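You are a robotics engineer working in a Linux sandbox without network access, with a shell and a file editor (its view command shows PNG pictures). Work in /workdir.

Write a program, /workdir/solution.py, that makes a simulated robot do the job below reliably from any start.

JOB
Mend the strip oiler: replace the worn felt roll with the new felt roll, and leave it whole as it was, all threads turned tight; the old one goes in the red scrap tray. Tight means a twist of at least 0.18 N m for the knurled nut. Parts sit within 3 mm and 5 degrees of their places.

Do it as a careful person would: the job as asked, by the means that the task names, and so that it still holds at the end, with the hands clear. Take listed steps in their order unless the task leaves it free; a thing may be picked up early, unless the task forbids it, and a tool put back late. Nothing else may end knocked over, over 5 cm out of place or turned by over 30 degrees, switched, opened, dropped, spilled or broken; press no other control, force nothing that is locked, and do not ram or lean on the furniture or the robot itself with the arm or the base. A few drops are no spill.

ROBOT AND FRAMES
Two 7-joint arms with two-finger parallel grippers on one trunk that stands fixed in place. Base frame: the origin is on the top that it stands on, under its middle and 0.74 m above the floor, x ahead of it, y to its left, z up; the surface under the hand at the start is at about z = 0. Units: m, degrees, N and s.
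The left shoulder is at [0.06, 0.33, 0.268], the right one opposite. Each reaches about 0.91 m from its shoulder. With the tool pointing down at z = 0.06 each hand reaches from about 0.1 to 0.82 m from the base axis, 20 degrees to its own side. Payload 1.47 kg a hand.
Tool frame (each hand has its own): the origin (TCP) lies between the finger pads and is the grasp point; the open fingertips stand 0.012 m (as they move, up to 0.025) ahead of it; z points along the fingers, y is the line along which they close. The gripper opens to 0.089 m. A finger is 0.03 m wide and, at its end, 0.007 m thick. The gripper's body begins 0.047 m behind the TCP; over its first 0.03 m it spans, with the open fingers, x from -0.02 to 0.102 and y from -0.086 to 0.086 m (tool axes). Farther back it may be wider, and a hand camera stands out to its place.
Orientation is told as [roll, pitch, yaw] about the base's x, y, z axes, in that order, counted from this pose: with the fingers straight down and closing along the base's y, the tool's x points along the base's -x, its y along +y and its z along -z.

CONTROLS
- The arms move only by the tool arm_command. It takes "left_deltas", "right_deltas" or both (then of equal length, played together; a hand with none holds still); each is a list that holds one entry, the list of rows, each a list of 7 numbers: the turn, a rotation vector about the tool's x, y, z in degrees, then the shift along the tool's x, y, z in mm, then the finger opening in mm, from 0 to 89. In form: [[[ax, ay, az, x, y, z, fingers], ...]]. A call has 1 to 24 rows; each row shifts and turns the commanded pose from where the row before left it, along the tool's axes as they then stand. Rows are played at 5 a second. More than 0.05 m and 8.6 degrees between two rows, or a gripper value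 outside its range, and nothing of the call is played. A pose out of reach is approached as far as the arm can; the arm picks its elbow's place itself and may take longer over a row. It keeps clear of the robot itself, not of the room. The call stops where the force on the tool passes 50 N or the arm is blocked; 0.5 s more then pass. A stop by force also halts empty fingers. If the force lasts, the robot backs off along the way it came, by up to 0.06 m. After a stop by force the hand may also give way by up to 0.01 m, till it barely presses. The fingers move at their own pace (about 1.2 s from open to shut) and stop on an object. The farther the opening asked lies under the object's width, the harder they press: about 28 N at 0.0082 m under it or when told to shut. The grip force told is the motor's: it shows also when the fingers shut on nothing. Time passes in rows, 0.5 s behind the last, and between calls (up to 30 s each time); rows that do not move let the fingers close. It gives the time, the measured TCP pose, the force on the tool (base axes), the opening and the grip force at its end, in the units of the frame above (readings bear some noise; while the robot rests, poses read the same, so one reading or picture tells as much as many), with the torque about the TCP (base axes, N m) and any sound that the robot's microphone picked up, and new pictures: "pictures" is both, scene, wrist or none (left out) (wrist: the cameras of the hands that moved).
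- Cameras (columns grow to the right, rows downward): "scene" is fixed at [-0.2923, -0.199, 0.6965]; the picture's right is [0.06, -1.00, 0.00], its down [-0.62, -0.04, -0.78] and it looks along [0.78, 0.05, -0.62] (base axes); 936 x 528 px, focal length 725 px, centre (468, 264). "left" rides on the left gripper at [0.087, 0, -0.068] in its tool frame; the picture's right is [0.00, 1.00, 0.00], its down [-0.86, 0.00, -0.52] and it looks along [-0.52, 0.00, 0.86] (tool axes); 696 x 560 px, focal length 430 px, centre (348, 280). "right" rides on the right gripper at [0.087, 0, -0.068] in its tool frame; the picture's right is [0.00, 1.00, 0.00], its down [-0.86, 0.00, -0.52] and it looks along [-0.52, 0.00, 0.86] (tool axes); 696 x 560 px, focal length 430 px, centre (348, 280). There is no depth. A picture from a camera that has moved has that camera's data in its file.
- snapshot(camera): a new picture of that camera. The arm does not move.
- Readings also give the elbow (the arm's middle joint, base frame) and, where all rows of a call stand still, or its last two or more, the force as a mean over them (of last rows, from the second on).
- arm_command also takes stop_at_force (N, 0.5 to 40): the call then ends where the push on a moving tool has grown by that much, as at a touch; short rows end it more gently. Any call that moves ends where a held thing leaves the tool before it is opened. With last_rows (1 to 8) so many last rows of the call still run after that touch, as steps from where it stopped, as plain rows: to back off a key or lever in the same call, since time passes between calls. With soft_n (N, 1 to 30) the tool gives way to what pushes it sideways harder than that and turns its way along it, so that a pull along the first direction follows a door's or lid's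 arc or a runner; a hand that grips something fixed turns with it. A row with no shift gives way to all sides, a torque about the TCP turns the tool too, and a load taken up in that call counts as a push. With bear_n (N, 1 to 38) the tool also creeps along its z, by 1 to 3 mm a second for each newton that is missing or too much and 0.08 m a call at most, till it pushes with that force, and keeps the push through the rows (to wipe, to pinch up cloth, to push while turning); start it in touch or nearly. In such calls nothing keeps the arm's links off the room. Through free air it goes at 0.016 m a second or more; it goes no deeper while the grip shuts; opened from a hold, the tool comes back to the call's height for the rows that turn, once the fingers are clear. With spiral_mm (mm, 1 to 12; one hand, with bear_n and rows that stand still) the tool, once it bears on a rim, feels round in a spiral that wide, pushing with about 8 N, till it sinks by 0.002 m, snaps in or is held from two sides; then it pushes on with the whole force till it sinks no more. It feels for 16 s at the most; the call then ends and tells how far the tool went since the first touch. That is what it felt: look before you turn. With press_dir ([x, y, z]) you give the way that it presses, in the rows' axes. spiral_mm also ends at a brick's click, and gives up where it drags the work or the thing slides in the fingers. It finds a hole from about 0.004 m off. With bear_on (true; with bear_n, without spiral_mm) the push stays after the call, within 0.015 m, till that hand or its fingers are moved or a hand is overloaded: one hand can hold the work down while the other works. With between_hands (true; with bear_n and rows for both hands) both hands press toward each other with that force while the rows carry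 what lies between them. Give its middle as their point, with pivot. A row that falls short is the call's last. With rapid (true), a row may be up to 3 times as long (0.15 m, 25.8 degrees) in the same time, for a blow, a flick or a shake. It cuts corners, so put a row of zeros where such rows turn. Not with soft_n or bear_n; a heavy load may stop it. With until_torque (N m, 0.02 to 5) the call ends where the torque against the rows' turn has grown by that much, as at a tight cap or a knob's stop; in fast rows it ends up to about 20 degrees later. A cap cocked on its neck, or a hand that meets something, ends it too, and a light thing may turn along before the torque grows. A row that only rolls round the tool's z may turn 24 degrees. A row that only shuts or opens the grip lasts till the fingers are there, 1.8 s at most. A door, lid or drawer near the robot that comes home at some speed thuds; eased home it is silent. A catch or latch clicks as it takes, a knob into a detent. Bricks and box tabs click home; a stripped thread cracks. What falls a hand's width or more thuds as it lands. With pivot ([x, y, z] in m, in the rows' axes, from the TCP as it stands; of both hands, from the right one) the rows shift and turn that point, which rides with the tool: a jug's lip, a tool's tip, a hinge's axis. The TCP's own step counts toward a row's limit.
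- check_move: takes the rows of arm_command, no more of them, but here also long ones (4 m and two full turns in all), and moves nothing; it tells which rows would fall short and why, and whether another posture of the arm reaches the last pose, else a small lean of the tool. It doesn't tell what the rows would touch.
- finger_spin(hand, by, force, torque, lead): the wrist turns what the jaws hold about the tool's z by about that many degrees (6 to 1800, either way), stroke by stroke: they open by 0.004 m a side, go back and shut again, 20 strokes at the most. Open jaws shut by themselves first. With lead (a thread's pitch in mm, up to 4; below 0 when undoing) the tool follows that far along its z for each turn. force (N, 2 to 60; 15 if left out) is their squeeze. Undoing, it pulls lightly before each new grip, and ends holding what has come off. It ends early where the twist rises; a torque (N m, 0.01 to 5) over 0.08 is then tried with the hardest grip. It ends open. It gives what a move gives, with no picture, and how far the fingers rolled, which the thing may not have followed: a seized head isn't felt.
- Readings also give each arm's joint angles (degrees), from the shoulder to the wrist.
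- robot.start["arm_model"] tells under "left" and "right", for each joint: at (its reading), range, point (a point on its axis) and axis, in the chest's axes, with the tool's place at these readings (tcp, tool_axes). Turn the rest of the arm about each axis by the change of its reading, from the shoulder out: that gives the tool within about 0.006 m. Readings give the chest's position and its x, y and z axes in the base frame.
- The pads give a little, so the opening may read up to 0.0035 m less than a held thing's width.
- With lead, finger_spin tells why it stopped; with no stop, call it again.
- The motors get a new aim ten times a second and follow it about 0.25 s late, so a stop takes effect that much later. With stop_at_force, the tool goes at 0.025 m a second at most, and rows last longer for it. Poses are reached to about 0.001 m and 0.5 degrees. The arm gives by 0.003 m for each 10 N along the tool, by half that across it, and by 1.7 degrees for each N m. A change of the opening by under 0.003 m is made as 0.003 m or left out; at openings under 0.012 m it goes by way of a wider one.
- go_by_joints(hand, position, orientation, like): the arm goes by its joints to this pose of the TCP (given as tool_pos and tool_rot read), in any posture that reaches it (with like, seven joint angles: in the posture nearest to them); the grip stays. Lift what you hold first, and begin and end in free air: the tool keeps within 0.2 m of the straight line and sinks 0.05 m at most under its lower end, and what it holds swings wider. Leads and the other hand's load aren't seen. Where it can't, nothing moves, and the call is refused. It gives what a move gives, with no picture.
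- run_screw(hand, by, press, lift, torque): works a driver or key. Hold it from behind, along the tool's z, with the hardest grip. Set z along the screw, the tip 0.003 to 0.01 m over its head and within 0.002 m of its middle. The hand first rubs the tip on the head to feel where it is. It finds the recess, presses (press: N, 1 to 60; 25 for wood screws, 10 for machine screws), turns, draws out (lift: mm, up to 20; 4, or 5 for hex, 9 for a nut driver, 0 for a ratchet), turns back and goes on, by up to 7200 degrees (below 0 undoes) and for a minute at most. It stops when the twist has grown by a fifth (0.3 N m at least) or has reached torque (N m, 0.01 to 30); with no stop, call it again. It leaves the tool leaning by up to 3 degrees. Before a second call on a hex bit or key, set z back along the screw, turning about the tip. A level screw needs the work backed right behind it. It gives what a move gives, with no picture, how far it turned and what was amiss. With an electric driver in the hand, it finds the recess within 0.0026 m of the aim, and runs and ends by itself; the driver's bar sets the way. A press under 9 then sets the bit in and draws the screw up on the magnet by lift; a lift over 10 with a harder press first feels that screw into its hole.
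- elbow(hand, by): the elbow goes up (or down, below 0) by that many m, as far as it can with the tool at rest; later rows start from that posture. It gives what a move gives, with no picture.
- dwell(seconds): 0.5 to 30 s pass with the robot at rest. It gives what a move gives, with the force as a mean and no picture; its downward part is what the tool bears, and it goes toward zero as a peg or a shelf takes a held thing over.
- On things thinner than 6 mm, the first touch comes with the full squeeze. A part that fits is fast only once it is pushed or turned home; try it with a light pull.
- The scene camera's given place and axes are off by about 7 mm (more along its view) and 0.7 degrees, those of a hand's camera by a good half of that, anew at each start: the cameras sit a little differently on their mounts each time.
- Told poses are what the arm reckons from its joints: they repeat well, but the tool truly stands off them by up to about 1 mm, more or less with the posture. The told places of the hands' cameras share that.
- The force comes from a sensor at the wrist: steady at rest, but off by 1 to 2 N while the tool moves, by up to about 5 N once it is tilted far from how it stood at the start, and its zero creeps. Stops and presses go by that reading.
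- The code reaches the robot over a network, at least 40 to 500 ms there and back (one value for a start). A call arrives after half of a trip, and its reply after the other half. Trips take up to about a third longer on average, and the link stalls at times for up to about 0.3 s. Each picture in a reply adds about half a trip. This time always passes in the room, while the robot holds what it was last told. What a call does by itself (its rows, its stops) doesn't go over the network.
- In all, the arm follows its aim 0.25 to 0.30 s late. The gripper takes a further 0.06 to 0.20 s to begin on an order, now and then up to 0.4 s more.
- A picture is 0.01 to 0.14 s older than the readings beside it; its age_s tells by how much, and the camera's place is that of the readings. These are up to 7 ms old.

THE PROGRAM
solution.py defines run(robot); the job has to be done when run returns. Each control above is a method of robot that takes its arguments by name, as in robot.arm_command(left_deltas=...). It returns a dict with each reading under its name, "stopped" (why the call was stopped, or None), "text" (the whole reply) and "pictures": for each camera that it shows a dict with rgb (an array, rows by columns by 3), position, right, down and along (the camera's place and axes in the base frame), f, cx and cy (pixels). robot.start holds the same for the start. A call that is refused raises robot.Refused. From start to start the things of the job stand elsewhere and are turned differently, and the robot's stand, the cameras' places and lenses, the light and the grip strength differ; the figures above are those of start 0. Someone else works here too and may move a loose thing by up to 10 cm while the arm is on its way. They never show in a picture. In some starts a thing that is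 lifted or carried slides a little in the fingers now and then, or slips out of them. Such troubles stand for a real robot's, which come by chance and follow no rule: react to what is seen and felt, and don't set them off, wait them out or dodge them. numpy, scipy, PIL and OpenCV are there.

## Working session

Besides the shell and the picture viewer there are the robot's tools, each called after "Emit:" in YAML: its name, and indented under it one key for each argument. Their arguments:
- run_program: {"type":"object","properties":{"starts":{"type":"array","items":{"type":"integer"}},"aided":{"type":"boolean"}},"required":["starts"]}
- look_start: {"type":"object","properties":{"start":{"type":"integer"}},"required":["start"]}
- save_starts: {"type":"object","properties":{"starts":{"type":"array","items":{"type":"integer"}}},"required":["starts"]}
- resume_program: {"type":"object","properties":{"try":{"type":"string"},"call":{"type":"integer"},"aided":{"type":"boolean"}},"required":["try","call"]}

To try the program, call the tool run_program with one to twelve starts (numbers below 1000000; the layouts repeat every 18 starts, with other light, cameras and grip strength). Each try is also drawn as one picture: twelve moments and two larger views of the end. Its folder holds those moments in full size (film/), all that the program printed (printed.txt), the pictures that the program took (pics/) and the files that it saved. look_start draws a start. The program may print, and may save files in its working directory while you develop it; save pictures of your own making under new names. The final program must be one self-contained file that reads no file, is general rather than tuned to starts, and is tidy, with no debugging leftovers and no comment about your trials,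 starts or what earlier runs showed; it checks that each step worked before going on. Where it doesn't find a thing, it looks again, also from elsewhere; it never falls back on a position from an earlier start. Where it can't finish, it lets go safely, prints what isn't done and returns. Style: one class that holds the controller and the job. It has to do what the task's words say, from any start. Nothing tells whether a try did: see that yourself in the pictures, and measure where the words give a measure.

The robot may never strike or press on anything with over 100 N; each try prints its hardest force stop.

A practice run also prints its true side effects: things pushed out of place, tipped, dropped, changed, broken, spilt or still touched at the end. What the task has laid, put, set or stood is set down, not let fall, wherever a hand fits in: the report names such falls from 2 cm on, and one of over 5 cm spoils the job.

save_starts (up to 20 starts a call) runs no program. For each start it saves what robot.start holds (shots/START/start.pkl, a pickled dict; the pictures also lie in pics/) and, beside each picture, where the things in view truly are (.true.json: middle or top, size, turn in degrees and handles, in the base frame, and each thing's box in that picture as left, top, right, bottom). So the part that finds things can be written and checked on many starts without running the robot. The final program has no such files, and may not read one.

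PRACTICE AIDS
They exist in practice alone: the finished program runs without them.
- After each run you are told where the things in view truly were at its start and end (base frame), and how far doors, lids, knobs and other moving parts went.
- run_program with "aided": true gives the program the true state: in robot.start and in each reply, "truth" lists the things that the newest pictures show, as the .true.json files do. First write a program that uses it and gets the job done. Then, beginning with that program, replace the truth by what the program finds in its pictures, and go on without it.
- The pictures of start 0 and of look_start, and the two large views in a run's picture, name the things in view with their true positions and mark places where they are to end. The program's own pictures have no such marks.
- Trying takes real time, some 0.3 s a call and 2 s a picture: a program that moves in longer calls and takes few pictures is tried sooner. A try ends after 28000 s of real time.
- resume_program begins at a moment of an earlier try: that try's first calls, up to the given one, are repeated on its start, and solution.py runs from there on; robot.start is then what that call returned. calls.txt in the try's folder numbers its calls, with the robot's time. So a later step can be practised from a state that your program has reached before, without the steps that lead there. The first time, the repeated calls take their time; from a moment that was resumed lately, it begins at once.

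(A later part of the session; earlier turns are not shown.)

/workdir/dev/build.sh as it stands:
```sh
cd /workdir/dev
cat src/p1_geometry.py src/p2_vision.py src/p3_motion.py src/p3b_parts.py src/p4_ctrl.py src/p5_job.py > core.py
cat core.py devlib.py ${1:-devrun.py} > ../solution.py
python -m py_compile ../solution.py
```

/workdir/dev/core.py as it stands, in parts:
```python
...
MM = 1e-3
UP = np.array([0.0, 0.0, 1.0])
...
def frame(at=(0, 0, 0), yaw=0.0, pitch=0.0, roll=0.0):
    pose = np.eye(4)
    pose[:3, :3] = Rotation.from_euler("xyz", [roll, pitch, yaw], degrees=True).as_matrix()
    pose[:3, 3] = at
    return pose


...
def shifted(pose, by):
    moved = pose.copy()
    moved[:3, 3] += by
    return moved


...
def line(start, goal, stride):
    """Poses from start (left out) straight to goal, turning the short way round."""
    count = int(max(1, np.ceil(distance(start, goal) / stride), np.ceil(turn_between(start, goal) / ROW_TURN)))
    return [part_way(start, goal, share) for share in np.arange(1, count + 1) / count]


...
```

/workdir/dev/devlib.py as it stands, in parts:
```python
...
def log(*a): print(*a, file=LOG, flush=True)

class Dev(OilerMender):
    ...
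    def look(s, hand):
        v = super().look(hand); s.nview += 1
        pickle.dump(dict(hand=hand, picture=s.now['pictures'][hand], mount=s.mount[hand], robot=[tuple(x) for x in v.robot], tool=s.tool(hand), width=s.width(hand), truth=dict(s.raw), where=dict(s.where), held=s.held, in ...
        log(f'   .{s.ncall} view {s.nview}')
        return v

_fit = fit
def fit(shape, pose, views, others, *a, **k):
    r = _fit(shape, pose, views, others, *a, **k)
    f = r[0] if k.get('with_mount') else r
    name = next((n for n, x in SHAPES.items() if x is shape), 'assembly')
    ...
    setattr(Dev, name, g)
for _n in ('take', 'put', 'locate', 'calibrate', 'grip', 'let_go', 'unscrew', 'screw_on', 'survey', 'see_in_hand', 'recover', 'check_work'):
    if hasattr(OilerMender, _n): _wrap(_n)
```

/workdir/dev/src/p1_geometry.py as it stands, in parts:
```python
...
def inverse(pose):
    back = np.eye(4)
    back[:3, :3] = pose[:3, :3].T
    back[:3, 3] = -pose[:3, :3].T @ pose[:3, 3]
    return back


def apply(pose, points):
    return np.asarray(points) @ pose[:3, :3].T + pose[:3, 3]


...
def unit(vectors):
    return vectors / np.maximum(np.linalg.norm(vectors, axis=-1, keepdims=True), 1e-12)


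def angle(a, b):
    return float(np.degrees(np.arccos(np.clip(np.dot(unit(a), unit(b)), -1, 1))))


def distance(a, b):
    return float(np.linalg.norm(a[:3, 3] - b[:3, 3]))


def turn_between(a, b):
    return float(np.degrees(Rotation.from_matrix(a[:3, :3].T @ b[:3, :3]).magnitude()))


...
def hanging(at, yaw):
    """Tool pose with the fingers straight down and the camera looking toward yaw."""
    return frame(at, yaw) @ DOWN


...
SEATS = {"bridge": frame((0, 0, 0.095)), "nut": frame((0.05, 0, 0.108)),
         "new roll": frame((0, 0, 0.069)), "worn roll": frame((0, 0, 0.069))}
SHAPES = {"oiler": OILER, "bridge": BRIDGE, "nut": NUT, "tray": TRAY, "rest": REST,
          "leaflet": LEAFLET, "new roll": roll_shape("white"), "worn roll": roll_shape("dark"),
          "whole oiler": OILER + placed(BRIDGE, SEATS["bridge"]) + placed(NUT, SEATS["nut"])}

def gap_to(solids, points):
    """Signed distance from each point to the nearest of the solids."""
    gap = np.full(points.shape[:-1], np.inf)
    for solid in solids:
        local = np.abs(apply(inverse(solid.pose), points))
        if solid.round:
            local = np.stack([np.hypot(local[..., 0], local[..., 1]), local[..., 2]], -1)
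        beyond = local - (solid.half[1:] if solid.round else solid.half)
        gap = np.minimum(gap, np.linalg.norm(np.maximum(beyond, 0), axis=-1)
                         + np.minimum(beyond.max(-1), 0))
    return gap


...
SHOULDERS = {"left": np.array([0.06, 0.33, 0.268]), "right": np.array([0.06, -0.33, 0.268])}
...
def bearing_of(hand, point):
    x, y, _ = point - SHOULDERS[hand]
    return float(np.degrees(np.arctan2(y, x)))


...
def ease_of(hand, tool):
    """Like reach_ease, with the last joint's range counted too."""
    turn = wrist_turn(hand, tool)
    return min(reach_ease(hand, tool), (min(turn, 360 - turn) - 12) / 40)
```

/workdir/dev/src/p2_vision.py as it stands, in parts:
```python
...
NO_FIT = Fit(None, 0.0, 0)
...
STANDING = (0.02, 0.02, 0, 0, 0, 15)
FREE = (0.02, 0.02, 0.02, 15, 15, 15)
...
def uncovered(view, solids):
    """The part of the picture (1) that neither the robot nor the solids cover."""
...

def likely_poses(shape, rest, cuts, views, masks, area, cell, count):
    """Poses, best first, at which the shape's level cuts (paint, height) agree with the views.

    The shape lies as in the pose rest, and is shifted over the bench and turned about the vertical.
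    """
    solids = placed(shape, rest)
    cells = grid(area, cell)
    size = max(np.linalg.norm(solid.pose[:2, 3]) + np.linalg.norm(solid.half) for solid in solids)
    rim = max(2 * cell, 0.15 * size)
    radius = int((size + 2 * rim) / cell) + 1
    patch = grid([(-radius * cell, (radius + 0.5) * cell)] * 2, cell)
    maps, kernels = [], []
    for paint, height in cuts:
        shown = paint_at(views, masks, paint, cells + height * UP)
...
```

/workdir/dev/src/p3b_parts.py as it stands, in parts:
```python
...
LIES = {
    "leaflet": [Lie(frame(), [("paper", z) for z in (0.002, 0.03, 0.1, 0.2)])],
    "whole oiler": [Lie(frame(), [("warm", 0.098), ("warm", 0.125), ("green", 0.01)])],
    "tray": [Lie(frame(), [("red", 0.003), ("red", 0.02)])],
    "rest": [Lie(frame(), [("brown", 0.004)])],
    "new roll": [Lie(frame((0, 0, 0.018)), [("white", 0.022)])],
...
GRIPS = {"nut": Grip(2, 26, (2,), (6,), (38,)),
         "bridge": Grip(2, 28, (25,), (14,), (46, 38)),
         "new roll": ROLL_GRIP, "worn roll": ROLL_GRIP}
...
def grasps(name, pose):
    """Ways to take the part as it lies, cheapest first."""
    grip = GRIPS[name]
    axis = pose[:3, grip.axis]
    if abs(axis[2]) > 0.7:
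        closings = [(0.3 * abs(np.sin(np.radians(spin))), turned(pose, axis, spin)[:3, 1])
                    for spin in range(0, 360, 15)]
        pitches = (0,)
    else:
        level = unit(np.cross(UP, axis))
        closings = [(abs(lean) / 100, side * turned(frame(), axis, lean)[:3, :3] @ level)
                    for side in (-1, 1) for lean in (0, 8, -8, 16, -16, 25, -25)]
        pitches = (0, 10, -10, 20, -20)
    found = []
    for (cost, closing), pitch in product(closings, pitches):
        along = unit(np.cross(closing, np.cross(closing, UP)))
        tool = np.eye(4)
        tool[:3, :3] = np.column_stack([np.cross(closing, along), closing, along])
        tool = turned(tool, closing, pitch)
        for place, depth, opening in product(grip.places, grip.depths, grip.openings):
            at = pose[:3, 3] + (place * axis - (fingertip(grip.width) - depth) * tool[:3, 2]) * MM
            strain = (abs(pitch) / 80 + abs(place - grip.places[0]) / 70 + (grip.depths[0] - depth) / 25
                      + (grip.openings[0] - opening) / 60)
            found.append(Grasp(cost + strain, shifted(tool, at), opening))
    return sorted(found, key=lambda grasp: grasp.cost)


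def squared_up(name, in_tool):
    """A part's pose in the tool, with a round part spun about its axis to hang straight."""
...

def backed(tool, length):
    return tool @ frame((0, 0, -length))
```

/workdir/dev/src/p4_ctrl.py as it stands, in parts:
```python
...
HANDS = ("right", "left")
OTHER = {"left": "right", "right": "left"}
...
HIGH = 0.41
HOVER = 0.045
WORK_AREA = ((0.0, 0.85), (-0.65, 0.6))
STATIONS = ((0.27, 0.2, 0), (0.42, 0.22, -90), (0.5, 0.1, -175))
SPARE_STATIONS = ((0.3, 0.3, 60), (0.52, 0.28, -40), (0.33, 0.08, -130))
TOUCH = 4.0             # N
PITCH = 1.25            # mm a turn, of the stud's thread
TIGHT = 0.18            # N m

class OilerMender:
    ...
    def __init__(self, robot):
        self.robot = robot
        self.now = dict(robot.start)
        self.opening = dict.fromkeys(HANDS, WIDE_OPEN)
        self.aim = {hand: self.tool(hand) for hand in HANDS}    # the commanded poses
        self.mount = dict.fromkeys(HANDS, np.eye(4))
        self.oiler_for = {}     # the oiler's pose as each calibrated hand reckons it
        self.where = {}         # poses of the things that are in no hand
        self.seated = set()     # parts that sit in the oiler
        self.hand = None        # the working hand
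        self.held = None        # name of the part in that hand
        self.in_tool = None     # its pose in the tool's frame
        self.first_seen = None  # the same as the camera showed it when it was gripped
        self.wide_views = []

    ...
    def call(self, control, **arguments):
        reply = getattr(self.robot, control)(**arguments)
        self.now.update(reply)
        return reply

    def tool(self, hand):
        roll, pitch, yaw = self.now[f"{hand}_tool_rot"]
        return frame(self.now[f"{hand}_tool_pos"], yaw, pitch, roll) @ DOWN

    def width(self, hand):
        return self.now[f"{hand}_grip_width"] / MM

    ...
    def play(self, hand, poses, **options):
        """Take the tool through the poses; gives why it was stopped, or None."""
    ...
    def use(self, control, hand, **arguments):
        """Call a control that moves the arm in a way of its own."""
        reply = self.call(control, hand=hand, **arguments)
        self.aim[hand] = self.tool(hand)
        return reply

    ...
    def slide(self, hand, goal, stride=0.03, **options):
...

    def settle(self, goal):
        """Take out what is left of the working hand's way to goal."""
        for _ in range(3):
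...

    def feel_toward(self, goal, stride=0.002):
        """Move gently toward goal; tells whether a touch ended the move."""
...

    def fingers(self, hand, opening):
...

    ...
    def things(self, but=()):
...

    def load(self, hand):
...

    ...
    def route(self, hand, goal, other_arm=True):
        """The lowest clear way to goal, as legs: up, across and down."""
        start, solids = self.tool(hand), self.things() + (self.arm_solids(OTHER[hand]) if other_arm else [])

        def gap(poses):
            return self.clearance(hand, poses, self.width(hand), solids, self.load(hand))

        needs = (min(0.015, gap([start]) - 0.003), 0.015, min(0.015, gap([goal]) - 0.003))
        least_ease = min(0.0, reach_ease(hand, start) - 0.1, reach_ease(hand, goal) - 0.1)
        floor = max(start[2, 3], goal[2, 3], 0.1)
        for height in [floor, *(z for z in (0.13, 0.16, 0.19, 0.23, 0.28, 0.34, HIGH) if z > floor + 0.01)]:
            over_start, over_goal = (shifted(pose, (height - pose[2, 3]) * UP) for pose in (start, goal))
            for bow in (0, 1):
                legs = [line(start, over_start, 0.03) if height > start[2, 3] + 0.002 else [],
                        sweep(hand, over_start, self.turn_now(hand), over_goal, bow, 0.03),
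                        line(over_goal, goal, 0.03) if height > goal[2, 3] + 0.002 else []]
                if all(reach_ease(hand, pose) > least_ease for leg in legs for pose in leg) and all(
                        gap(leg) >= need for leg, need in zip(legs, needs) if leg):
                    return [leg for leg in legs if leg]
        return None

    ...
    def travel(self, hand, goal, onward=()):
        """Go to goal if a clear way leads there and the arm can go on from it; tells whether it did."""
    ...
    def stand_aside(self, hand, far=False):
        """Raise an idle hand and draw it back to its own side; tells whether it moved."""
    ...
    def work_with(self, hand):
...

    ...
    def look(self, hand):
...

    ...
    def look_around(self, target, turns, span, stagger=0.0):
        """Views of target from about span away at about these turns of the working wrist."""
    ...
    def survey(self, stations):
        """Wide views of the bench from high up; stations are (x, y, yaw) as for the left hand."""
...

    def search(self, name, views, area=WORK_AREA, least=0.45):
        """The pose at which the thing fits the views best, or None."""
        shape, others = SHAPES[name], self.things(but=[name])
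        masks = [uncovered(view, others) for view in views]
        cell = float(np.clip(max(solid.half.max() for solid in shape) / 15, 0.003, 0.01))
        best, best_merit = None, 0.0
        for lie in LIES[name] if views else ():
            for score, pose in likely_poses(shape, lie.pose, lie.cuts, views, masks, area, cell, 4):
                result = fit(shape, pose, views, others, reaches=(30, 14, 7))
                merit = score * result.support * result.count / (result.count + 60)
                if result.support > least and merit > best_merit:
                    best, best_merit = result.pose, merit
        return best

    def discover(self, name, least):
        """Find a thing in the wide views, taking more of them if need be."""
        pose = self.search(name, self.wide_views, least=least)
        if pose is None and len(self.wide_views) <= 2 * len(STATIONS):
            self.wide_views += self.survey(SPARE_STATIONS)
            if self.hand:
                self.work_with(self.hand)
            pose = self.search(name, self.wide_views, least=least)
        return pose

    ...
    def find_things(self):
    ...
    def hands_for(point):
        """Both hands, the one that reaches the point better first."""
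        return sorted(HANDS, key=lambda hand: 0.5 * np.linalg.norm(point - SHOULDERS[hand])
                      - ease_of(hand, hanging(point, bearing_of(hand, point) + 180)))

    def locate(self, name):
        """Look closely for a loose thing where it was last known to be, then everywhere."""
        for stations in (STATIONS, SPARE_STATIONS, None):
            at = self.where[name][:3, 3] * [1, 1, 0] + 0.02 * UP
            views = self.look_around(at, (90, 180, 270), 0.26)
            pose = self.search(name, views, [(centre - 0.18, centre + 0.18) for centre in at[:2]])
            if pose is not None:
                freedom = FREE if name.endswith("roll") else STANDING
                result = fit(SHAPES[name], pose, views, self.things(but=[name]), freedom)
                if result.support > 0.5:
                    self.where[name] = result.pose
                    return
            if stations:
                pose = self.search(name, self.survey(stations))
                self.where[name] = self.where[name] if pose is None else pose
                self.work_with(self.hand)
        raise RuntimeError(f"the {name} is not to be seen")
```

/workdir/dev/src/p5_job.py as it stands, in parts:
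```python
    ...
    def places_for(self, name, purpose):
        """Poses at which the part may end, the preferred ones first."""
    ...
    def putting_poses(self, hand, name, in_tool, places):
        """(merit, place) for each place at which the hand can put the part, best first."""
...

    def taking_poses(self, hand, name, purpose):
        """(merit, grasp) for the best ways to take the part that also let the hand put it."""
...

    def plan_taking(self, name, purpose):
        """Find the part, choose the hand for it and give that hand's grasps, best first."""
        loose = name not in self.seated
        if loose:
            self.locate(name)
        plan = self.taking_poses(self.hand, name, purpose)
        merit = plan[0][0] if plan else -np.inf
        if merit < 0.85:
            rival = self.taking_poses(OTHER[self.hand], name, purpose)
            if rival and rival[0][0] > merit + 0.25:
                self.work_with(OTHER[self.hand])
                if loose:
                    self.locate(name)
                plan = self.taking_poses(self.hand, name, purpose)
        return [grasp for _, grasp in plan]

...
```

```bash
cd /workdir/dev; grep -n "finger_spin" ../runs/018_start7/calls.txt | cut -c1-150; cat > exp.py <<'E'
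def run(robot):
    m=Dev(robot); h=m.hand='right'
    m.opening[h]=38
    def mz():
        r=m.call('dwell',seconds=0.5); return r[h+'_moment'][2], r[h+'_tool_rot'][2], r[h+'_joint angles'][6]
    print('open',[mz() for _ in range(3)])
    m.fingers(h,0); print('shut',mz())
    for k in range(22):
        r=m.call('arm_command',right_deltas=[[[0,0,0.25,0,0,0,0]]]); print(k,r[h+'_moment'][2],mz(),end='; ')
    m.fingers(h,38); print('open',mz())
    m.fingers(h,0); print('shut',mz())
    for k in range(8):
        r=m.call('arm_command',right_deltas=[[[0,0,1,0,0,0,0]]]); print(k,r[h+'_moment'][2],r[h+'_tool_rot'][2],end='; ')
    m.fingers(h,38)
    r=m.call('snapshot',camera=h); print([t for t in r['truth'] if 'nut' in t['name']])
E
sh build.sh exp.py
```

```text
52:52 175.2 s finger_spin
53:53 251.3 s finger_spin
54:54 312.2 s finger_spin
209:209 684.8 s finger_spin
210:210 748.3 s finger_spin
211:211 772.2 s finger_spin
```

Emit:
resume_program:
  try: "018_start7"
  call: 211
  aided: true

```text
start 7: the program ran to its end; ended at 854 s after 63 calls; force stops 0; side effects: none; picture: runs/019_start7/film.png
truly, at the start (base frame, m): new felt roll middle [0.338, -0.008, 0.018], turned 23.0 degrees; oiler bridge middle [0.393, -0.134, 0.114], turned -33.0 degrees; knurled nut middle [0.435, -0.161, 0.108], turned -33.0 degrees; worn felt roll middle [0.393, -0.134, 0.069], turned -33.0 degrees; scrap top [0.581, -0.327, 0.004], turned -14.0 degrees; leaflet middle [0.542, 0.061, 0.133], turned -33.0 degrees; red scrap tray middle [0.581, -0.327, 0.015], turned -14.0 degrees; roll rest middle [0.198, -0.032, 0.017], turned -33.0 degrees
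truly, at the end (base frame, m): new felt roll middle [0.394, -0.135, 0.069], turned 147.0 degrees; oiler bridge middle [0.394, -0.134, 0.114], turned -33.0 degrees; knurled nut middle [0.435, -0.161, 0.108], turned 99.0 degrees; worn felt roll middle [0.581, -0.329, 0.022], turned -104.0 degrees; scrap top [0.581, -0.327, 0.004], turned -14.0 degrees; leaflet middle [0.542, 0.061, 0.133], turned -33.0 degrees; red scrap tray middle [0.581, -0.327, 0.015], turned -14.0 degrees; roll rest middle [0.198, -0.032, 0.017], turned -33.0 degrees
open [(-0.01, 134.1, 69.4), (-0.01, 134.1, 69.4), (-0.01, 134.1, 69.4)]
shut (-0.1, 134.0, 69.5)
0 0.02 (-0.1, 134.0, 69.5); 1 0.15 (-0.03, 133.7, 69.8); 2 0.06 (-0.03, 133.6, 69.9); 3 0.21 (0.06, 133.2, 70.3); 4 0.08 (0.09, 133.1, 70.4); 5 0.15 (0.04, 132.8, 70.8); 6 0.05 (-0.06, 132.7, 70.9); 7 0.11 (0.02, 132.3, 71.2); 8 0.04 (-0.04, 132.2, 71.3); 9 0.14 (0.06, 131.9, 71.6); 10 0.2 (0.1, 131.5, 72.0); 11 0.07 (0.04, 131.5, 72.1); 12 0.15 (0.07, 131.1, 72.4); 13 0.13 (0.08, 130.7, 72.8); 14 0.1 (0.06, 130.7, 72.9); 15 0.16 (0.09, 130.4, 73.5); 16 0.26 (0.17, 130.1, 73.9); 17 0.14 (0.14, 130.0, 73.9); 18 0.17 (0.18, 129.7, 74.3); 19 0.18 (0.08, 129.3, 74.0); 20 0.27 (0.14, 129.0, 74.4); 21 0.06 (0.0, 128.9, 74.4); open (-0.02, 128.4, 74.9)
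shut (-0.02, 128.4, 74.9)
0 0.16 128.4; 1 0.3 127.3; 2 0.28 126.2; 3 0.26 125.0; 4 0.23 124.1; 5 0.23 123.2; 6 0.19 122.0; 7 0.2 121.3; [{'name': 'knurled nut', 'centre': [0.435, -0.161, 0.108], 'size': [0.026, 0.026, 0.016], 'yaw': 99.0, 'tilt': 0, 'foot_top_z': [0.1, 0.116]}]
```

```bash
cd /workdir/dev; python - <<'E'
import pickle,glob
for k in (1,3,5,7):
    f=sorted(glob.glob(f'../runs/018_start{k}/view*.pkl'))[-1]
    d=pickle.load(open(f,'rb')); print(k,d['call'],d['truth']['knurled nut'])
E
tail -5 ../runs/019_start7/log.txt | cut -c1-200; cat ../runs/019_start7/printed.txt | head -3 | cut -c1-200; head -c 1500 ../runs/016_start0/printed.txt
```

```text
1 256 {'name': 'knurled nut', 'centre': [0.388, 0.11, 0.108], 'size': [0.026, 0.026, 0.016], 'yaw': 19.0, 'tilt': 0, 'foot_top_z': [0.1, 0.116]}
3 201 {'name': 'knurled nut', 'centre': [0.458, -0.08, 0.108], 'size': [0.026, 0.026, 0.016], 'yaw': 170.0, 'tilt': 0, 'foot_top_z': [0.1, 0.116]}
5 198 {'name': 'knurled nut', 'centre': [0.389, -0.207, 0.108], 'size': [0.026, 0.026, 0.016], 'yaw': 103.0, 'tilt': 0, 'foot_top_z': [0.1, 0.116]}
7 216 {'name': 'knurled nut', 'centre': [0.435, -0.161, 0.108], 'size': [0.026, 0.026, 0.016], 'yaw': 102.0, 'tilt': 0, 'foot_top_z': [0.1, 0.116]}
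   .58 t848.4 arm_co r n1  [0.4354, -0.1616, 0.1264] [-0.2, 0.1, 124.1] F [0.7, -0.3, -0.5] M [0.02, 0.07, 0.23] w 0.026 28.4 q [10, -3, 14, 138, 1, 44, 80]  
   .59 t849.5 arm_co r n1  [0.4354, -0.1615, 0.1263] [-0.2, 0.1, 123.2] F [0.3, -0.4, -0.4] M [0.04, 0.03, 0.23] w 0.026 27.7 q [10, -3, 14, 138, 1, 44, 80]  
   .60 t850.6 arm_co r n1  [0.4354, -0.1615, 0.1262] [-0.2, 0.1, 122.0] F [0.1, -0.6, -0.4] M [0.07, 0.01, 0.19] w 0.026 27.4 q [10, -3, 14, 138, 1, 44, 82]  
   .61 t851.7 arm_co r n1  [0.4356, -0.1612, 0.1261] [-0.2, 0.1, 121.3] F [0.5, -0.4, -0.3] M [0.07, 0.03, 0.2] w 0.026 27.8 q [10, -3, 14, 138, 1, 44, 82]  
   .62 t853.3 arm_co r n1  [0.4356, -0.1612, 0.1262] [-0.2, 0.1, 120.7] F [0.5, -0.4, -0.5] M [0.06, 0.07, -0.02] w 0.0384 0.0 q [10, -3, 14, 138, 1, 44, 83]  
open [(-0.01, 134.1, 69.4), (-0.01, 134.1, 69.4), (-0.01, 134.1, 69.4)]
shut (-0.1, 134.0, 69.5)
0 0.02 (-0.1, 134.0, 69.5); 1 0.15 (-0.03, 133.7, 69.8); 2 0.06 (-0.03, 133.6, 69.9); 3 0.21 (0.06, 133.2, 70.3); 4 0.08 (0.09, 133.1, 70.4); 5 0.15 (0.04, 132.8, 70.8); 6 0.05 (-0.06, 132.7, 70.9); 7
nut bench True 0.0004
bridge bench True 0.0003
worn roll tray True -0.0
new roll seat True 0.0005
bridge seat True 0.0002
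nut seat True 0.0077
```

```bash
cd /workdir/dev; grep -n -E ">> put seat|see_in_hand|view|HEIGHT" ../runs/018_start7/log.txt | tail -32 | cut -c1-80 | paste -sd' ' | cut -c1-1500; cat > exp.py <<'E'
def run(robot):
    m=Dev(robot); h=m.hand='right'
    m.opening[h]=0
    hover=m.tool(h)
    def tr():
        r=m.call('snapshot',camera=h); return [(t['centre'],t['yaw'],t['tilt']) for t in r['truth'] if 'bridge' in t['name']]
    print(tr())
    for dx,dy,yaw in ((2,0,0),(0,-2.5,0),(0,0,1.5),(-1.5,1.5,-1)):
        st=shifted(hover@frame(yaw=yaw),[dx*MM,dy*MM,0]); m.settle(st)
        t=m.feel_toward(shifted(st,-.051*UP),.0022); print((dx,dy,yaw),t,'h',round((m.tool(h)[2,3]-hover[2,3]+.045)*1e3,1),m.now[h+'_moment'])
        for k in range(2):
            if m.tool(h)[2,3]-hover[2,3]+.045<.002: break
            t0=m.now['time_s']
            r=m.call('arm_command',right_deltas=[[[0,0,0,0,0,0,0]]*3],bear_n=5,spiral_mm=4); m.aim[h]=m.tool(h)
            print('   ',round(r['time_s']-t0,1),r['stopped'],((m.tool(h)[:3,3]-hover[:3,3]+[0,0,.045])*1e3).round(1),r[h+'_ft_force'],r[h+'_tool_rot'],tr())
        m.slide(h,shifted(m.tool(h),[0,0,hover[2,3]-m.tool(h)[2,3]]),.006)
    print(tr())
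E
sh build.sh exp.py
```

```text
183:   .130 view 25 186:>> put seat 190:>> see_in_hand 191:   .136 view 26 195:   HEIGHT new roll seat True 0.0004 198:   .140 view 27 206:   .145 view 28 208:   .148 view 29 210:   .151 view 30 219:   .156 view 31 227:>> see_in_hand 228:   .162 view 32 231:>> put seat 235:>> see_in_hand 236:   .168 view 33 240:   HEIGHT bridge seat True 0.023 244:>> put seat 247:>> see_in_hand 248:   .174 view 34 252:   HEIGHT bridge seat True 0.0001 255:   .178 view 35 264:   .184 view 36 266:   .187 view 37 269:   .191 view 38 278:   .196 view 39 286:>> see_in_hand 287:   .202 view 40 290:>> put seat 293:>> see_in_hand 294:   .207 view 41 298:   HEIGHT nut seat True 0.0077 310:   .216 view 42
```

Emit:
resume_program:
  try: "018_start7"
  call: 168
  aided: true

```text
start 7: the program ran to its end; ended at 634 s after 24 calls; force stops 0; side effects: so bridge is still touched; picture: runs/020_start7/film.png
truly, at the start (base frame, m): new felt roll middle [0.338, -0.008, 0.018], turned 23.0 degrees; oiler bridge middle [0.393, -0.134, 0.114], turned -33.0 degrees; knurled nut middle [0.435, -0.161, 0.108], turned -33.0 degrees; worn felt roll middle [0.393, -0.134, 0.069], turned -33.0 degrees; scrap top [0.581, -0.327, 0.004], turned -14.0 degrees; leaflet middle [0.542, 0.061, 0.133], turned -33.0 degrees; red scrap tray middle [0.581, -0.327, 0.015], turned -14.0 degrees; roll rest middle [0.198, -0.032, 0.017], turned -33.0 degrees
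truly, at the end (base frame, m): new felt roll middle [0.394, -0.135, 0.069], turned 147.0 degrees; oiler bridge middle [0.392, -0.133, 0.161], turned -32.0 degrees; knurled nut middle [0.355, -0.276, 0.008], turned -36.0 degrees; worn felt roll middle [0.581, -0.329, 0.022], turned -104.0 degrees; scrap top [0.581, -0.327, 0.004], turned -14.0 degrees; leaflet middle [0.542, 0.061, 0.133], turned -33.0 degrees; roll rest middle [0.198, -0.032, 0.017], turned -33.0 degrees; red scrap tray middle [0.581, -0.327, 0.015], turned -14.0 degrees
[([0.394, -0.135, 0.159], -33.0, 0)]
(2, 0, 0) True h 23.8 [0.01, 0.02, -0.01]
    14.1 stopped in row 3 (right hand): it sank and bears again, or is held from two sides; the commanded pose is now the measured one [-0.7  0.9 17.5] [0.0, -1.2, -2.3] [0.1, 1.5, -34.0] [([0.393, -0.133, 0.132], -34.0, 1)]
    12.9 stopped in row 3 (right hand): it sank and bears again, or is held from two sides; the commanded pose is now the measured one [-0.5 -0.3 -0.3] [1.4, 0.9, -2.3] [0.2, -0.3, -32.7] [([0.393, -0.135, 0.114], -33.0, 0)]
(0, -2.5, 0) True h 23.7 [0.03, 0.04, -0.02]
    18.2 stopped in row 3 (right hand): it sank and bears again, or is held from two sides; the commanded pose is now the measured one [-0.5  0.  -0.8] [1.5, -0.5, -2.2] [0.1, 3.1, -31.1] [([0.393, -0.134, 0.114], -33.0, 0)]
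(0, 0, 1.5) True h 20.7 [0.03, 0.04, -0.01]
    9.9 stopped in row 3 (right hand): it sank and bears again, or is held from two sides; the commanded pose is now the measured one [-0.6  0.1 -1.1] [1.7, -0.9, -2.1] [0.0, 2.9, -32.0] [([0.393, -0.134, 0.114], -32.0, 0)]
(-1.5, 1.5, -1) True h 1.8 [0.01, 0.03, -0.02]
[([0.392, -0.133, 0.16], -32.0, 3)]
```

```bash
cd /workdir/dev; python - <<'E'
import re
p='src/p4_ctrl.py'; s=open(p).read()
def rep(a,b):
    global s
    assert s.count(a)==1,(s.count(a),a)
    s=s.replace(a,b)
rep('''        self.first_seen = None  # the same as the camera showed it when it was gripped
''','')
rep('''        reply = getattr(self.robot, control)(**arguments)
''','''        try:
            reply = getattr(self.robot, control)(**arguments)
        except self.robot.Refused as refusal:
            raise RuntimeError(f"the robot refused a move ({refusal})") from refusal
''')
rep('''        """The lowest clear way to goal, as legs: up, across and down."""''','''        """A clear way to goal with little climbing, as legs: up or down, across, and up or down."""''')
rep('''        for height in [floor, *(z for z in (0.13, 0.16, 0.19, 0.23, 0.28, 0.34, HIGH) if z > floor + 0.01)]:
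''','''        for height in sorted({floor, 0.13, 0.16, 0.19, 0.23, 0.28, 0.34, HIGH},
                             key=lambda z: (z < floor, abs(z - floor))):
''')
rep("if height > start[2, 3] + 0.002 else []","if abs(height - start[2, 3]) > 0.002 else []")
rep("if height > goal[2, 3] + 0.002 else []","if abs(height - goal[2, 3]) > 0.002 else []")
rep('''        return sorted(HANDS, key=lambda hand: 0.5 * np.linalg.norm(point - SHOULDERS[hand])
                      - ease_of(hand, hanging(point, bearing_of(hand, point) + 180)))''',
'''        return sorted(HANDS, key=lambda hand: np.linalg.norm(point - SHOULDERS[hand])
                      - min(0.6, ease_of(hand, hanging(point, bearing_of(hand, point) + 180))))''')
a=s.index('    def search(self'); b=s.index('    def discover(self')
s=s[:a]+'''    def search(self, name, views, area=WORK_AREA, least=0.45, level=0.0):
        """The pose at which the thing, lying on something this high, fits the views best, or None."""
        shape, others = SHAPES[name], self.things(but=[name])
        covers = [solid for solid in others if top_of(solid) > level + MM or solid.paint == shape[0].paint]
        masks = [uncovered(view, covers) for view in views]
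        cell = float(np.clip(max(solid.half.max() for solid in shape) / 15, 0.003, 0.01))
        best, best_merit = None, 0.0
        for lie in LIES[name] if views else ():
            for score, pose in likely_poses(shape, lie, level, views, masks, area, cell, 4):
                result = fit(shape, pose, views, others, reaches=(30, 14, 7))
                merit = score * result.support * result.count / (result.count + 60)
                if result.support > least and merit > best_merit:
                    best, best_merit = result.pose, merit
        return best

'''+s[b:]
a=s.index('    def locate(self')
s=s[:a]+'''    def guesses(self, name, views, area):
        """Poses at which a loose thing may lie: on the bench, on low things, or over its seat."""
        yield self.search(name, views, area)
        if name in SEATS:
            for rise in (0, 0.008, 0.016, 0.024):
                yield shifted(self.where["oiler"] @ SEATS[name], rise * UP)
            for level in LEVELS:
                yield self.search(name, views, area, level=level)

    def locate(self, name):
        """Look closely for a loose thing where it was last known to be, then everywhere."""
        others, last = self.things(but=[name]), self.where[name]
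        for stations in (STATIONS, SPARE_STATIONS, None):
            at = self.where[name][:3, 3] * [1, 1, 0]
            views = self.look_around(at + (0.02 if gap_to(others, at) > 0 else 0.06) * UP, (90, 180, 270), 0.26)
            for pose in self.guesses(name, views, [(centre - 0.18, centre + 0.18) for centre in at[:2]]):
                result = NO_FIT if pose is None or not views else self.refit(name, pose, views)
                if result.support > 0.6 and result.count > 40:
                    self.where[name] = same_way_round(name, result.pose, last)
                    return
            if stations:
                views = self.survey(stations)
                pose = next(filter(np.any, (self.search(name, views, level=level) for level in (0, *LEVELS))), None)
                self.where[name] = self.where[name] if pose is None else pose
                self.work_with(self.hand)
        raise RuntimeError(f"the {name} is not to be seen")

    def refit(self, name, pose, views):
        """Fit a thing as standing on the level, unless the views agree clearly better with a tilt."""
        level, free = (fit(SHAPES[name], pose, views, self.things(but=[name]), freedom)
                       for freedom in (STANDING, FREE))
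        return free if name.endswith("roll") or free.support > level.support + 0.1 else level
'''
rep("TOUCH = 4.0  ","LEVELS = (0.006, 0.012, 0.1)    # heights of the tops on which a dropped part may land\nTOUCH = 4.0  ")
open(p,'w').write(s)

p='src/p2_vision.py'; s=open(p).read()
rep('''def likely_poses(shape, rest, cuts, views, masks, area, cell, count):
    """Poses, best first, at which the shape's level cuts (paint, height) agree with the views.

    The shape lies as in the pose rest, and is shifted over the bench and turned about the vertical.
    """
''','''def likely_poses(shape, lie, level, views, masks, area, cell, count):
    """Poses, best first, at which the shape's level cuts (paint, height) agree with the views.

    The shape keeps its lie at the given level, and is shifted over the area and turned about the vertical.
    """
    rest, cuts = shifted(lie.pose, level * UP), [(paint, height + level) for paint, height in lie.cuts]
''')
open(p,'w').write(s)

p='src/p1_geometry.py'; s=open(p).read()
rep('''def gap_to(solids, points):''','''def top_of(solid):
    return solid.pose[2, 3] + np.abs(solid.pose[2, :3]) @ solid.half


def gap_to(solids, points):''')
open(p,'w').write(s)

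p='src/p3b_parts.py'; s=open(p).read()
rep('''def backed(tool''','''def same_way_round(name, pose, last):
    """The bridge looks the same from both ends: of its two poses, the one nearer to the last."""
    return min([pose, pose @ frame(yaw=180)] if name == "bridge" else [pose],
               key=lambda variant: turn_between(variant, last))


def backed(tool''')
rep('''        along = unit(np.cross(closing, np.cross(closing, UP)))
''','''        along = unit(np.cross(closing, np.cross(closing, upward)))
''')
rep('''        pitches = (0,)
''','''        upward, pitches = axis * np.sign(axis[2]), (0,)
''')
rep("        pitches = (0, 10, -10, 20, -20)","        upward, pitches = UP, (0, 10, -10, 20, -20)")
open(p,'w').write(s)

p='src/p5_job.py'; s=open(p).read()
a=s.index('    def plan_taking(self')
s=s[:a]+'''    def hands_to_take(self, name, purpose):
        """The hands in the order in which to try them, each with its grasps as far as they are known."""
        own = self.taking_poses(self.hand, name, purpose)
        hands, merit = [(self.hand, own), (OTHER[self.hand], None)], own[0][0] if own else -np.inf
        if merit < 0.7:
            rival = self.taking_poses(OTHER[self.hand], name, purpose)
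            if rival and rival[0][0] > merit + 0.25:
                return [(OTHER[self.hand], None), (self.hand, None)]
        return hands

    def approach(self, name, purpose):
        """Find the part and bring the open fingers over it; gives the grasp."""
        loose = name not in self.seated
        if loose:
            self.locate(name)
        for hand, plan in self.hands_to_take(name, purpose):
            if plan is None:
                if not self.taking_poses(hand, name, purpose):
                    continue
                self.work_with(hand)
                if loose:
                    self.locate(name)
                plan = self.taking_poses(hand, name, purpose)
            for _, grasp in plan:
                if self.opening[hand] != grasp.opening:
                    self.fingers(hand, grasp.opening)
                if self.travel(hand, backed(grasp.tool, HOVER), [grasp.tool]):
                    return grasp
        raise RuntimeError(f"neither hand can get at the {name}")

    def is_there(self, name, within):
        """Whether a new picture shows the thing where it is taken to be."""
        pose = self.where[name]
        result = fit(SHAPES[name], pose, [self.look(self.hand)], self.things(but=[name]), reaches=(14, 7, 5))
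        return result.support > 0.4 and distance(result.pose, pose) < within

    def take(self, name, purpose):
        grasp = self.approach(name, purpose)
        at_seat = distance(self.where[name], self.where["oiler"] @ SEATS[name]) < 0.012
        if not at_seat and not self.is_there(name, 0.003):
            raise RuntimeError(f"the {name} has moved")
        self.settle(backed(grasp.tool, HOVER))
        if self.feel_toward(grasp.tool, 0.003):
            raise RuntimeError(f"the fingers met something on their way to the {name}")
        self.settle(grasp.tool)
        if name == "nut" and at_seat:
            self.unscrew()
        self.grip(name)
        self.slide(self.hand, backed(self.tool(self.hand), HOVER), 0.006, stop_at_force=15)
        self.see_in_hand()

    def grip(self, name):
        self.fingers(self.hand, 0)
        self.seated.discard(name)
        if abs(self.width(self.hand) - GRIPS[name].width + 1) > 4:
            self.fingers(self.hand, GRIPS[name].openings[-1])
            raise RuntimeError(f"the fingers missed the {name}")
        self.held, self.in_tool = name, squared_up(name, inverse(self.tool(self.hand)) @ self.where.pop(name))

    def see_in_hand(self):
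        """Correct the held part's pose in the tool if the camera shows that it sits otherwise."""
        tool, view = self.tool(self.hand), self.look(self.hand)
        view = view._replace(robot=view.robot[len(SHAPES[self.held]):])
        result = fit(SHAPES[self.held], tool @ self.in_tool, [view], self.things(),
                     (0.005, 0.001, 0.005, 1, 5, 2), (20, 10, 5, 3), tool[:3, :3])
        if result.support > 0.4 and self.held != "worn roll":
            seen = inverse(tool) @ result.pose
            if distance(seen, self.in_tool) > 0.002 or turn_between(seen, self.in_tool) > 3.5:
                log("   SLID", self.held)
                self.in_tool = squared_up(self.held, seen)

    def carry(self, purpose):
        """Bring the held part over a place for it; gives that place."""
        hand, name = self.hand, self.held
        for _, place in self.putting_poses(hand, name, self.in_tool, self.places_for(name, purpose)):
            goal = place @ inverse(self.in_tool)
            if self.travel(hand, shifted(goal, HOVER * UP), [goal]):
                return place
        raise RuntimeError(f"the {hand} hand cannot put the {name} down")

    def lower(self, goal, tolerance, feel_round):
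        """Set the held part down; it has to touch less than tolerance above the tool's goal."""
        def height():
            return self.tool(self.hand)[2, 3] - goal[2, 3]

        self.settle(shifted(goal, HOVER * UP))
        touched = self.feel_toward(shifted(goal, -0.008 * UP), 0.0022)
        log("   HEIGHT", self.held, touched, round(height(), 4))
        for _ in range(3 if touched and feel_round else 0):
            if height() > tolerance:
                self.play(self.hand, [self.aim[self.hand]] * 3, bear_n=5, spiral_mm=4,
                          press_dir=(-self.tool(self.hand)[2, :3]).tolist())
                log("   HEIGHT after spiral", round(height(), 4))
        if not touched or height() > tolerance:
            raise RuntimeError(f"the {self.held} did not come to rest in its place")

    def put(self, purpose):
        hand, name = self.hand, self.held
        place = self.carry(purpose)
        if purpose == "tray" and not self.is_there("tray", 0.008):
            self.locate("tray")
            place = self.carry(purpose)
        self.see_in_hand()
        threaded = name == "nut" and purpose == "seat"
        goal = shifted(place, threaded * THREAD * UP) @ inverse(self.in_tool)
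        self.lower(goal, 0.0025 if purpose == "seat" else 0.007, feel_round=purpose == "seat")
        self.held, self.where[name] = None, place
        if threaded:
            self.screw_on()
        self.fingers(hand, GRIPS[name].openings[-1])
        self.slide(hand, backed(self.tool(hand), HOVER), 0.01)
        if not threaded:
            self.confirm(name, purpose)
        if purpose == "seat":
            self.seated.add(name)

    def confirm(self, name, purpose):
        """See that the part has stayed where it was put."""
        if self.is_there(name, 0.003) and (purpose != "tray" or self.is_there("tray", 0.01)):
            return
        if purpose == "tray":
            self.locate("tray")
        self.locate(name)
        if not self.lies_right(name, purpose):
            raise RuntimeError(f"the {name} has not stayed in its place")

    def lies_right(self, name, purpose):
        pose = self.where[name]
        if purpose == "tray":
            return bool(np.all(np.abs((inverse(self.where["tray"]) @ pose)[:3, 3]) < (0.055, 0.035, 0.028)))
        if purpose == "seat":
            return distance(pose, self.where["oiler"] @ SEATS[name]) < 0.0028
        return distance(pose, self.where["oiler"]) > 0.12

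    # ---- the nut ----------------------------------------------------------------------------

    def unscrew(self):
        in_tool = inverse(self.tool(self.hand)) @ self.where["nut"]
        for _ in range(8):
            reply = self.use("finger_spin", self.hand, by=-1800, lead=-PITCH, force=30, torque=0.8)
            if "come off" in (reply["stopped"] or ""):
                self.where["nut"] = self.tool(self.hand) @ in_tool
                return
        raise RuntimeError("the nut does not come off")

    def screw_on(self):
        """Run the nut down its whole thread and tighten it."""
        rolled = 0.0
        for _ in range(6):
            reply = self.use("finger_spin", self.hand, by=1800, lead=PITCH, force=30, torque=1.6 * TIGHT)
            rolled += reply["fingers rolled"]
            if reply["stopped"] and self.twist_borne() > 1.15 * TIGHT:
                if rolled > 0.85 * 360 * THREAD / (PITCH * MM):
                    return
                raise RuntimeError("the nut has jammed on its thread")
        raise RuntimeError("the nut does not get tight")

    def twist_borne(self):
        """Turn the nut on in small steps with the hardest grip; gives the most twist that it bears at rest."""
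        hand = self.hand
        zero, most = self.now[f"{hand}_moment"][2], 0.0
        self.fingers(hand, 0)
        for _ in range(8):
            self.play(hand, [self.aim[hand] @ frame(yaw=1.2)])
            most = max(most, self.now[f"{hand}_moment"][2] - zero)
            if most > 1.4 * TIGHT:
                break
        self.fingers(hand, GRIPS["nut"].openings[-1])
        log("   TWIST", most)
        return most

    # ---- the job ----------------------------------------------------------------------------

    def recover(self):
        """Draw the working hand back from the work, with empty fingers open."""
        tool = self.tool(self.hand)
        if tool[2, 3] < 0.17:
            self.play(self.hand, line(tool, backed(tool, HOVER), 0.01))

    def move(self, name, purpose):
        trouble = None
        for _ in range(6):
            try:
                if trouble:
                    print(f"Trying again: {trouble}.")
                    self.recover()
                if not self.held:
                    self.take(name, purpose)
                self.put(purpose)
                return
            except RuntimeError as error:
                trouble = error
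        raise RuntimeError(trouble)

    def mend(self):
        self.find_things()
        for name, purpose in (("nut", "bench"), ("bridge", "bench"), ("worn roll", "tray"),
                              ("new roll", "seat"), ("bridge", "seat"), ("nut", "seat")):
            self.move(name, purpose)
        self.stand_aside(self.hand)
'''
open(p,'w').write(s)
p='src/p4_ctrl.py'; s=open(p).read()
rep("TIGHT = 0.18  ","THREAD = 0.0077         # m, from the nut's first catch down to its seat\nTIGHT = 0.18  ")
open(p,'w').write(s)
p='devlib.py'; s=open(p).read()
rep("'check_work')","'confirm')")
rep("""        log(f'   .{s.ncall} view {s.nview}')
""","""        log(f'   .{s.ncall} view {s.nview}')
        if s.held:
            t = s.raw.get({'nut': 'knurled nut', 'bridge': 'oiler bridge', 'new roll': 'new felt roll', 'worn roll': 'worn felt roll'}[s.held])
            if t:
                c = apply(s.tool(hand) @ s.in_tool, [0, 0, .019 if s.held == 'bridge' else 0])
                log('      HELD', s.held, 'true-model in tool', (s.tool(hand)[:3, :3].T @ (np.array(t['centre']) - c) * 1e3).round(1), 'tilt', t['tilt'], 'model tilt', round(angle((s.tool(hand) @ s.in_tool)[:3, 2], UP), 1))
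""")
open(p,'w').write(s)
E
sh build.sh; cat > sum.sh <<'E'
# summary of a batch: sh sum.sh 021
for d in $(ls -d /workdir/runs/$1_start* | sort -V); do echo "== $(basename $d) $(grep -c view $d/log.txt) views"; grep -E "^!!|HEIGHT after|TWIST|SLID|HEIGHT.* 0\.0(0[3-9]|[1-9])|HEIGHT.*False" $d/log.txt | cut -c1-110 | paste -sd'|' | cut -c1-900; done
E
```

```text
(no output)
```

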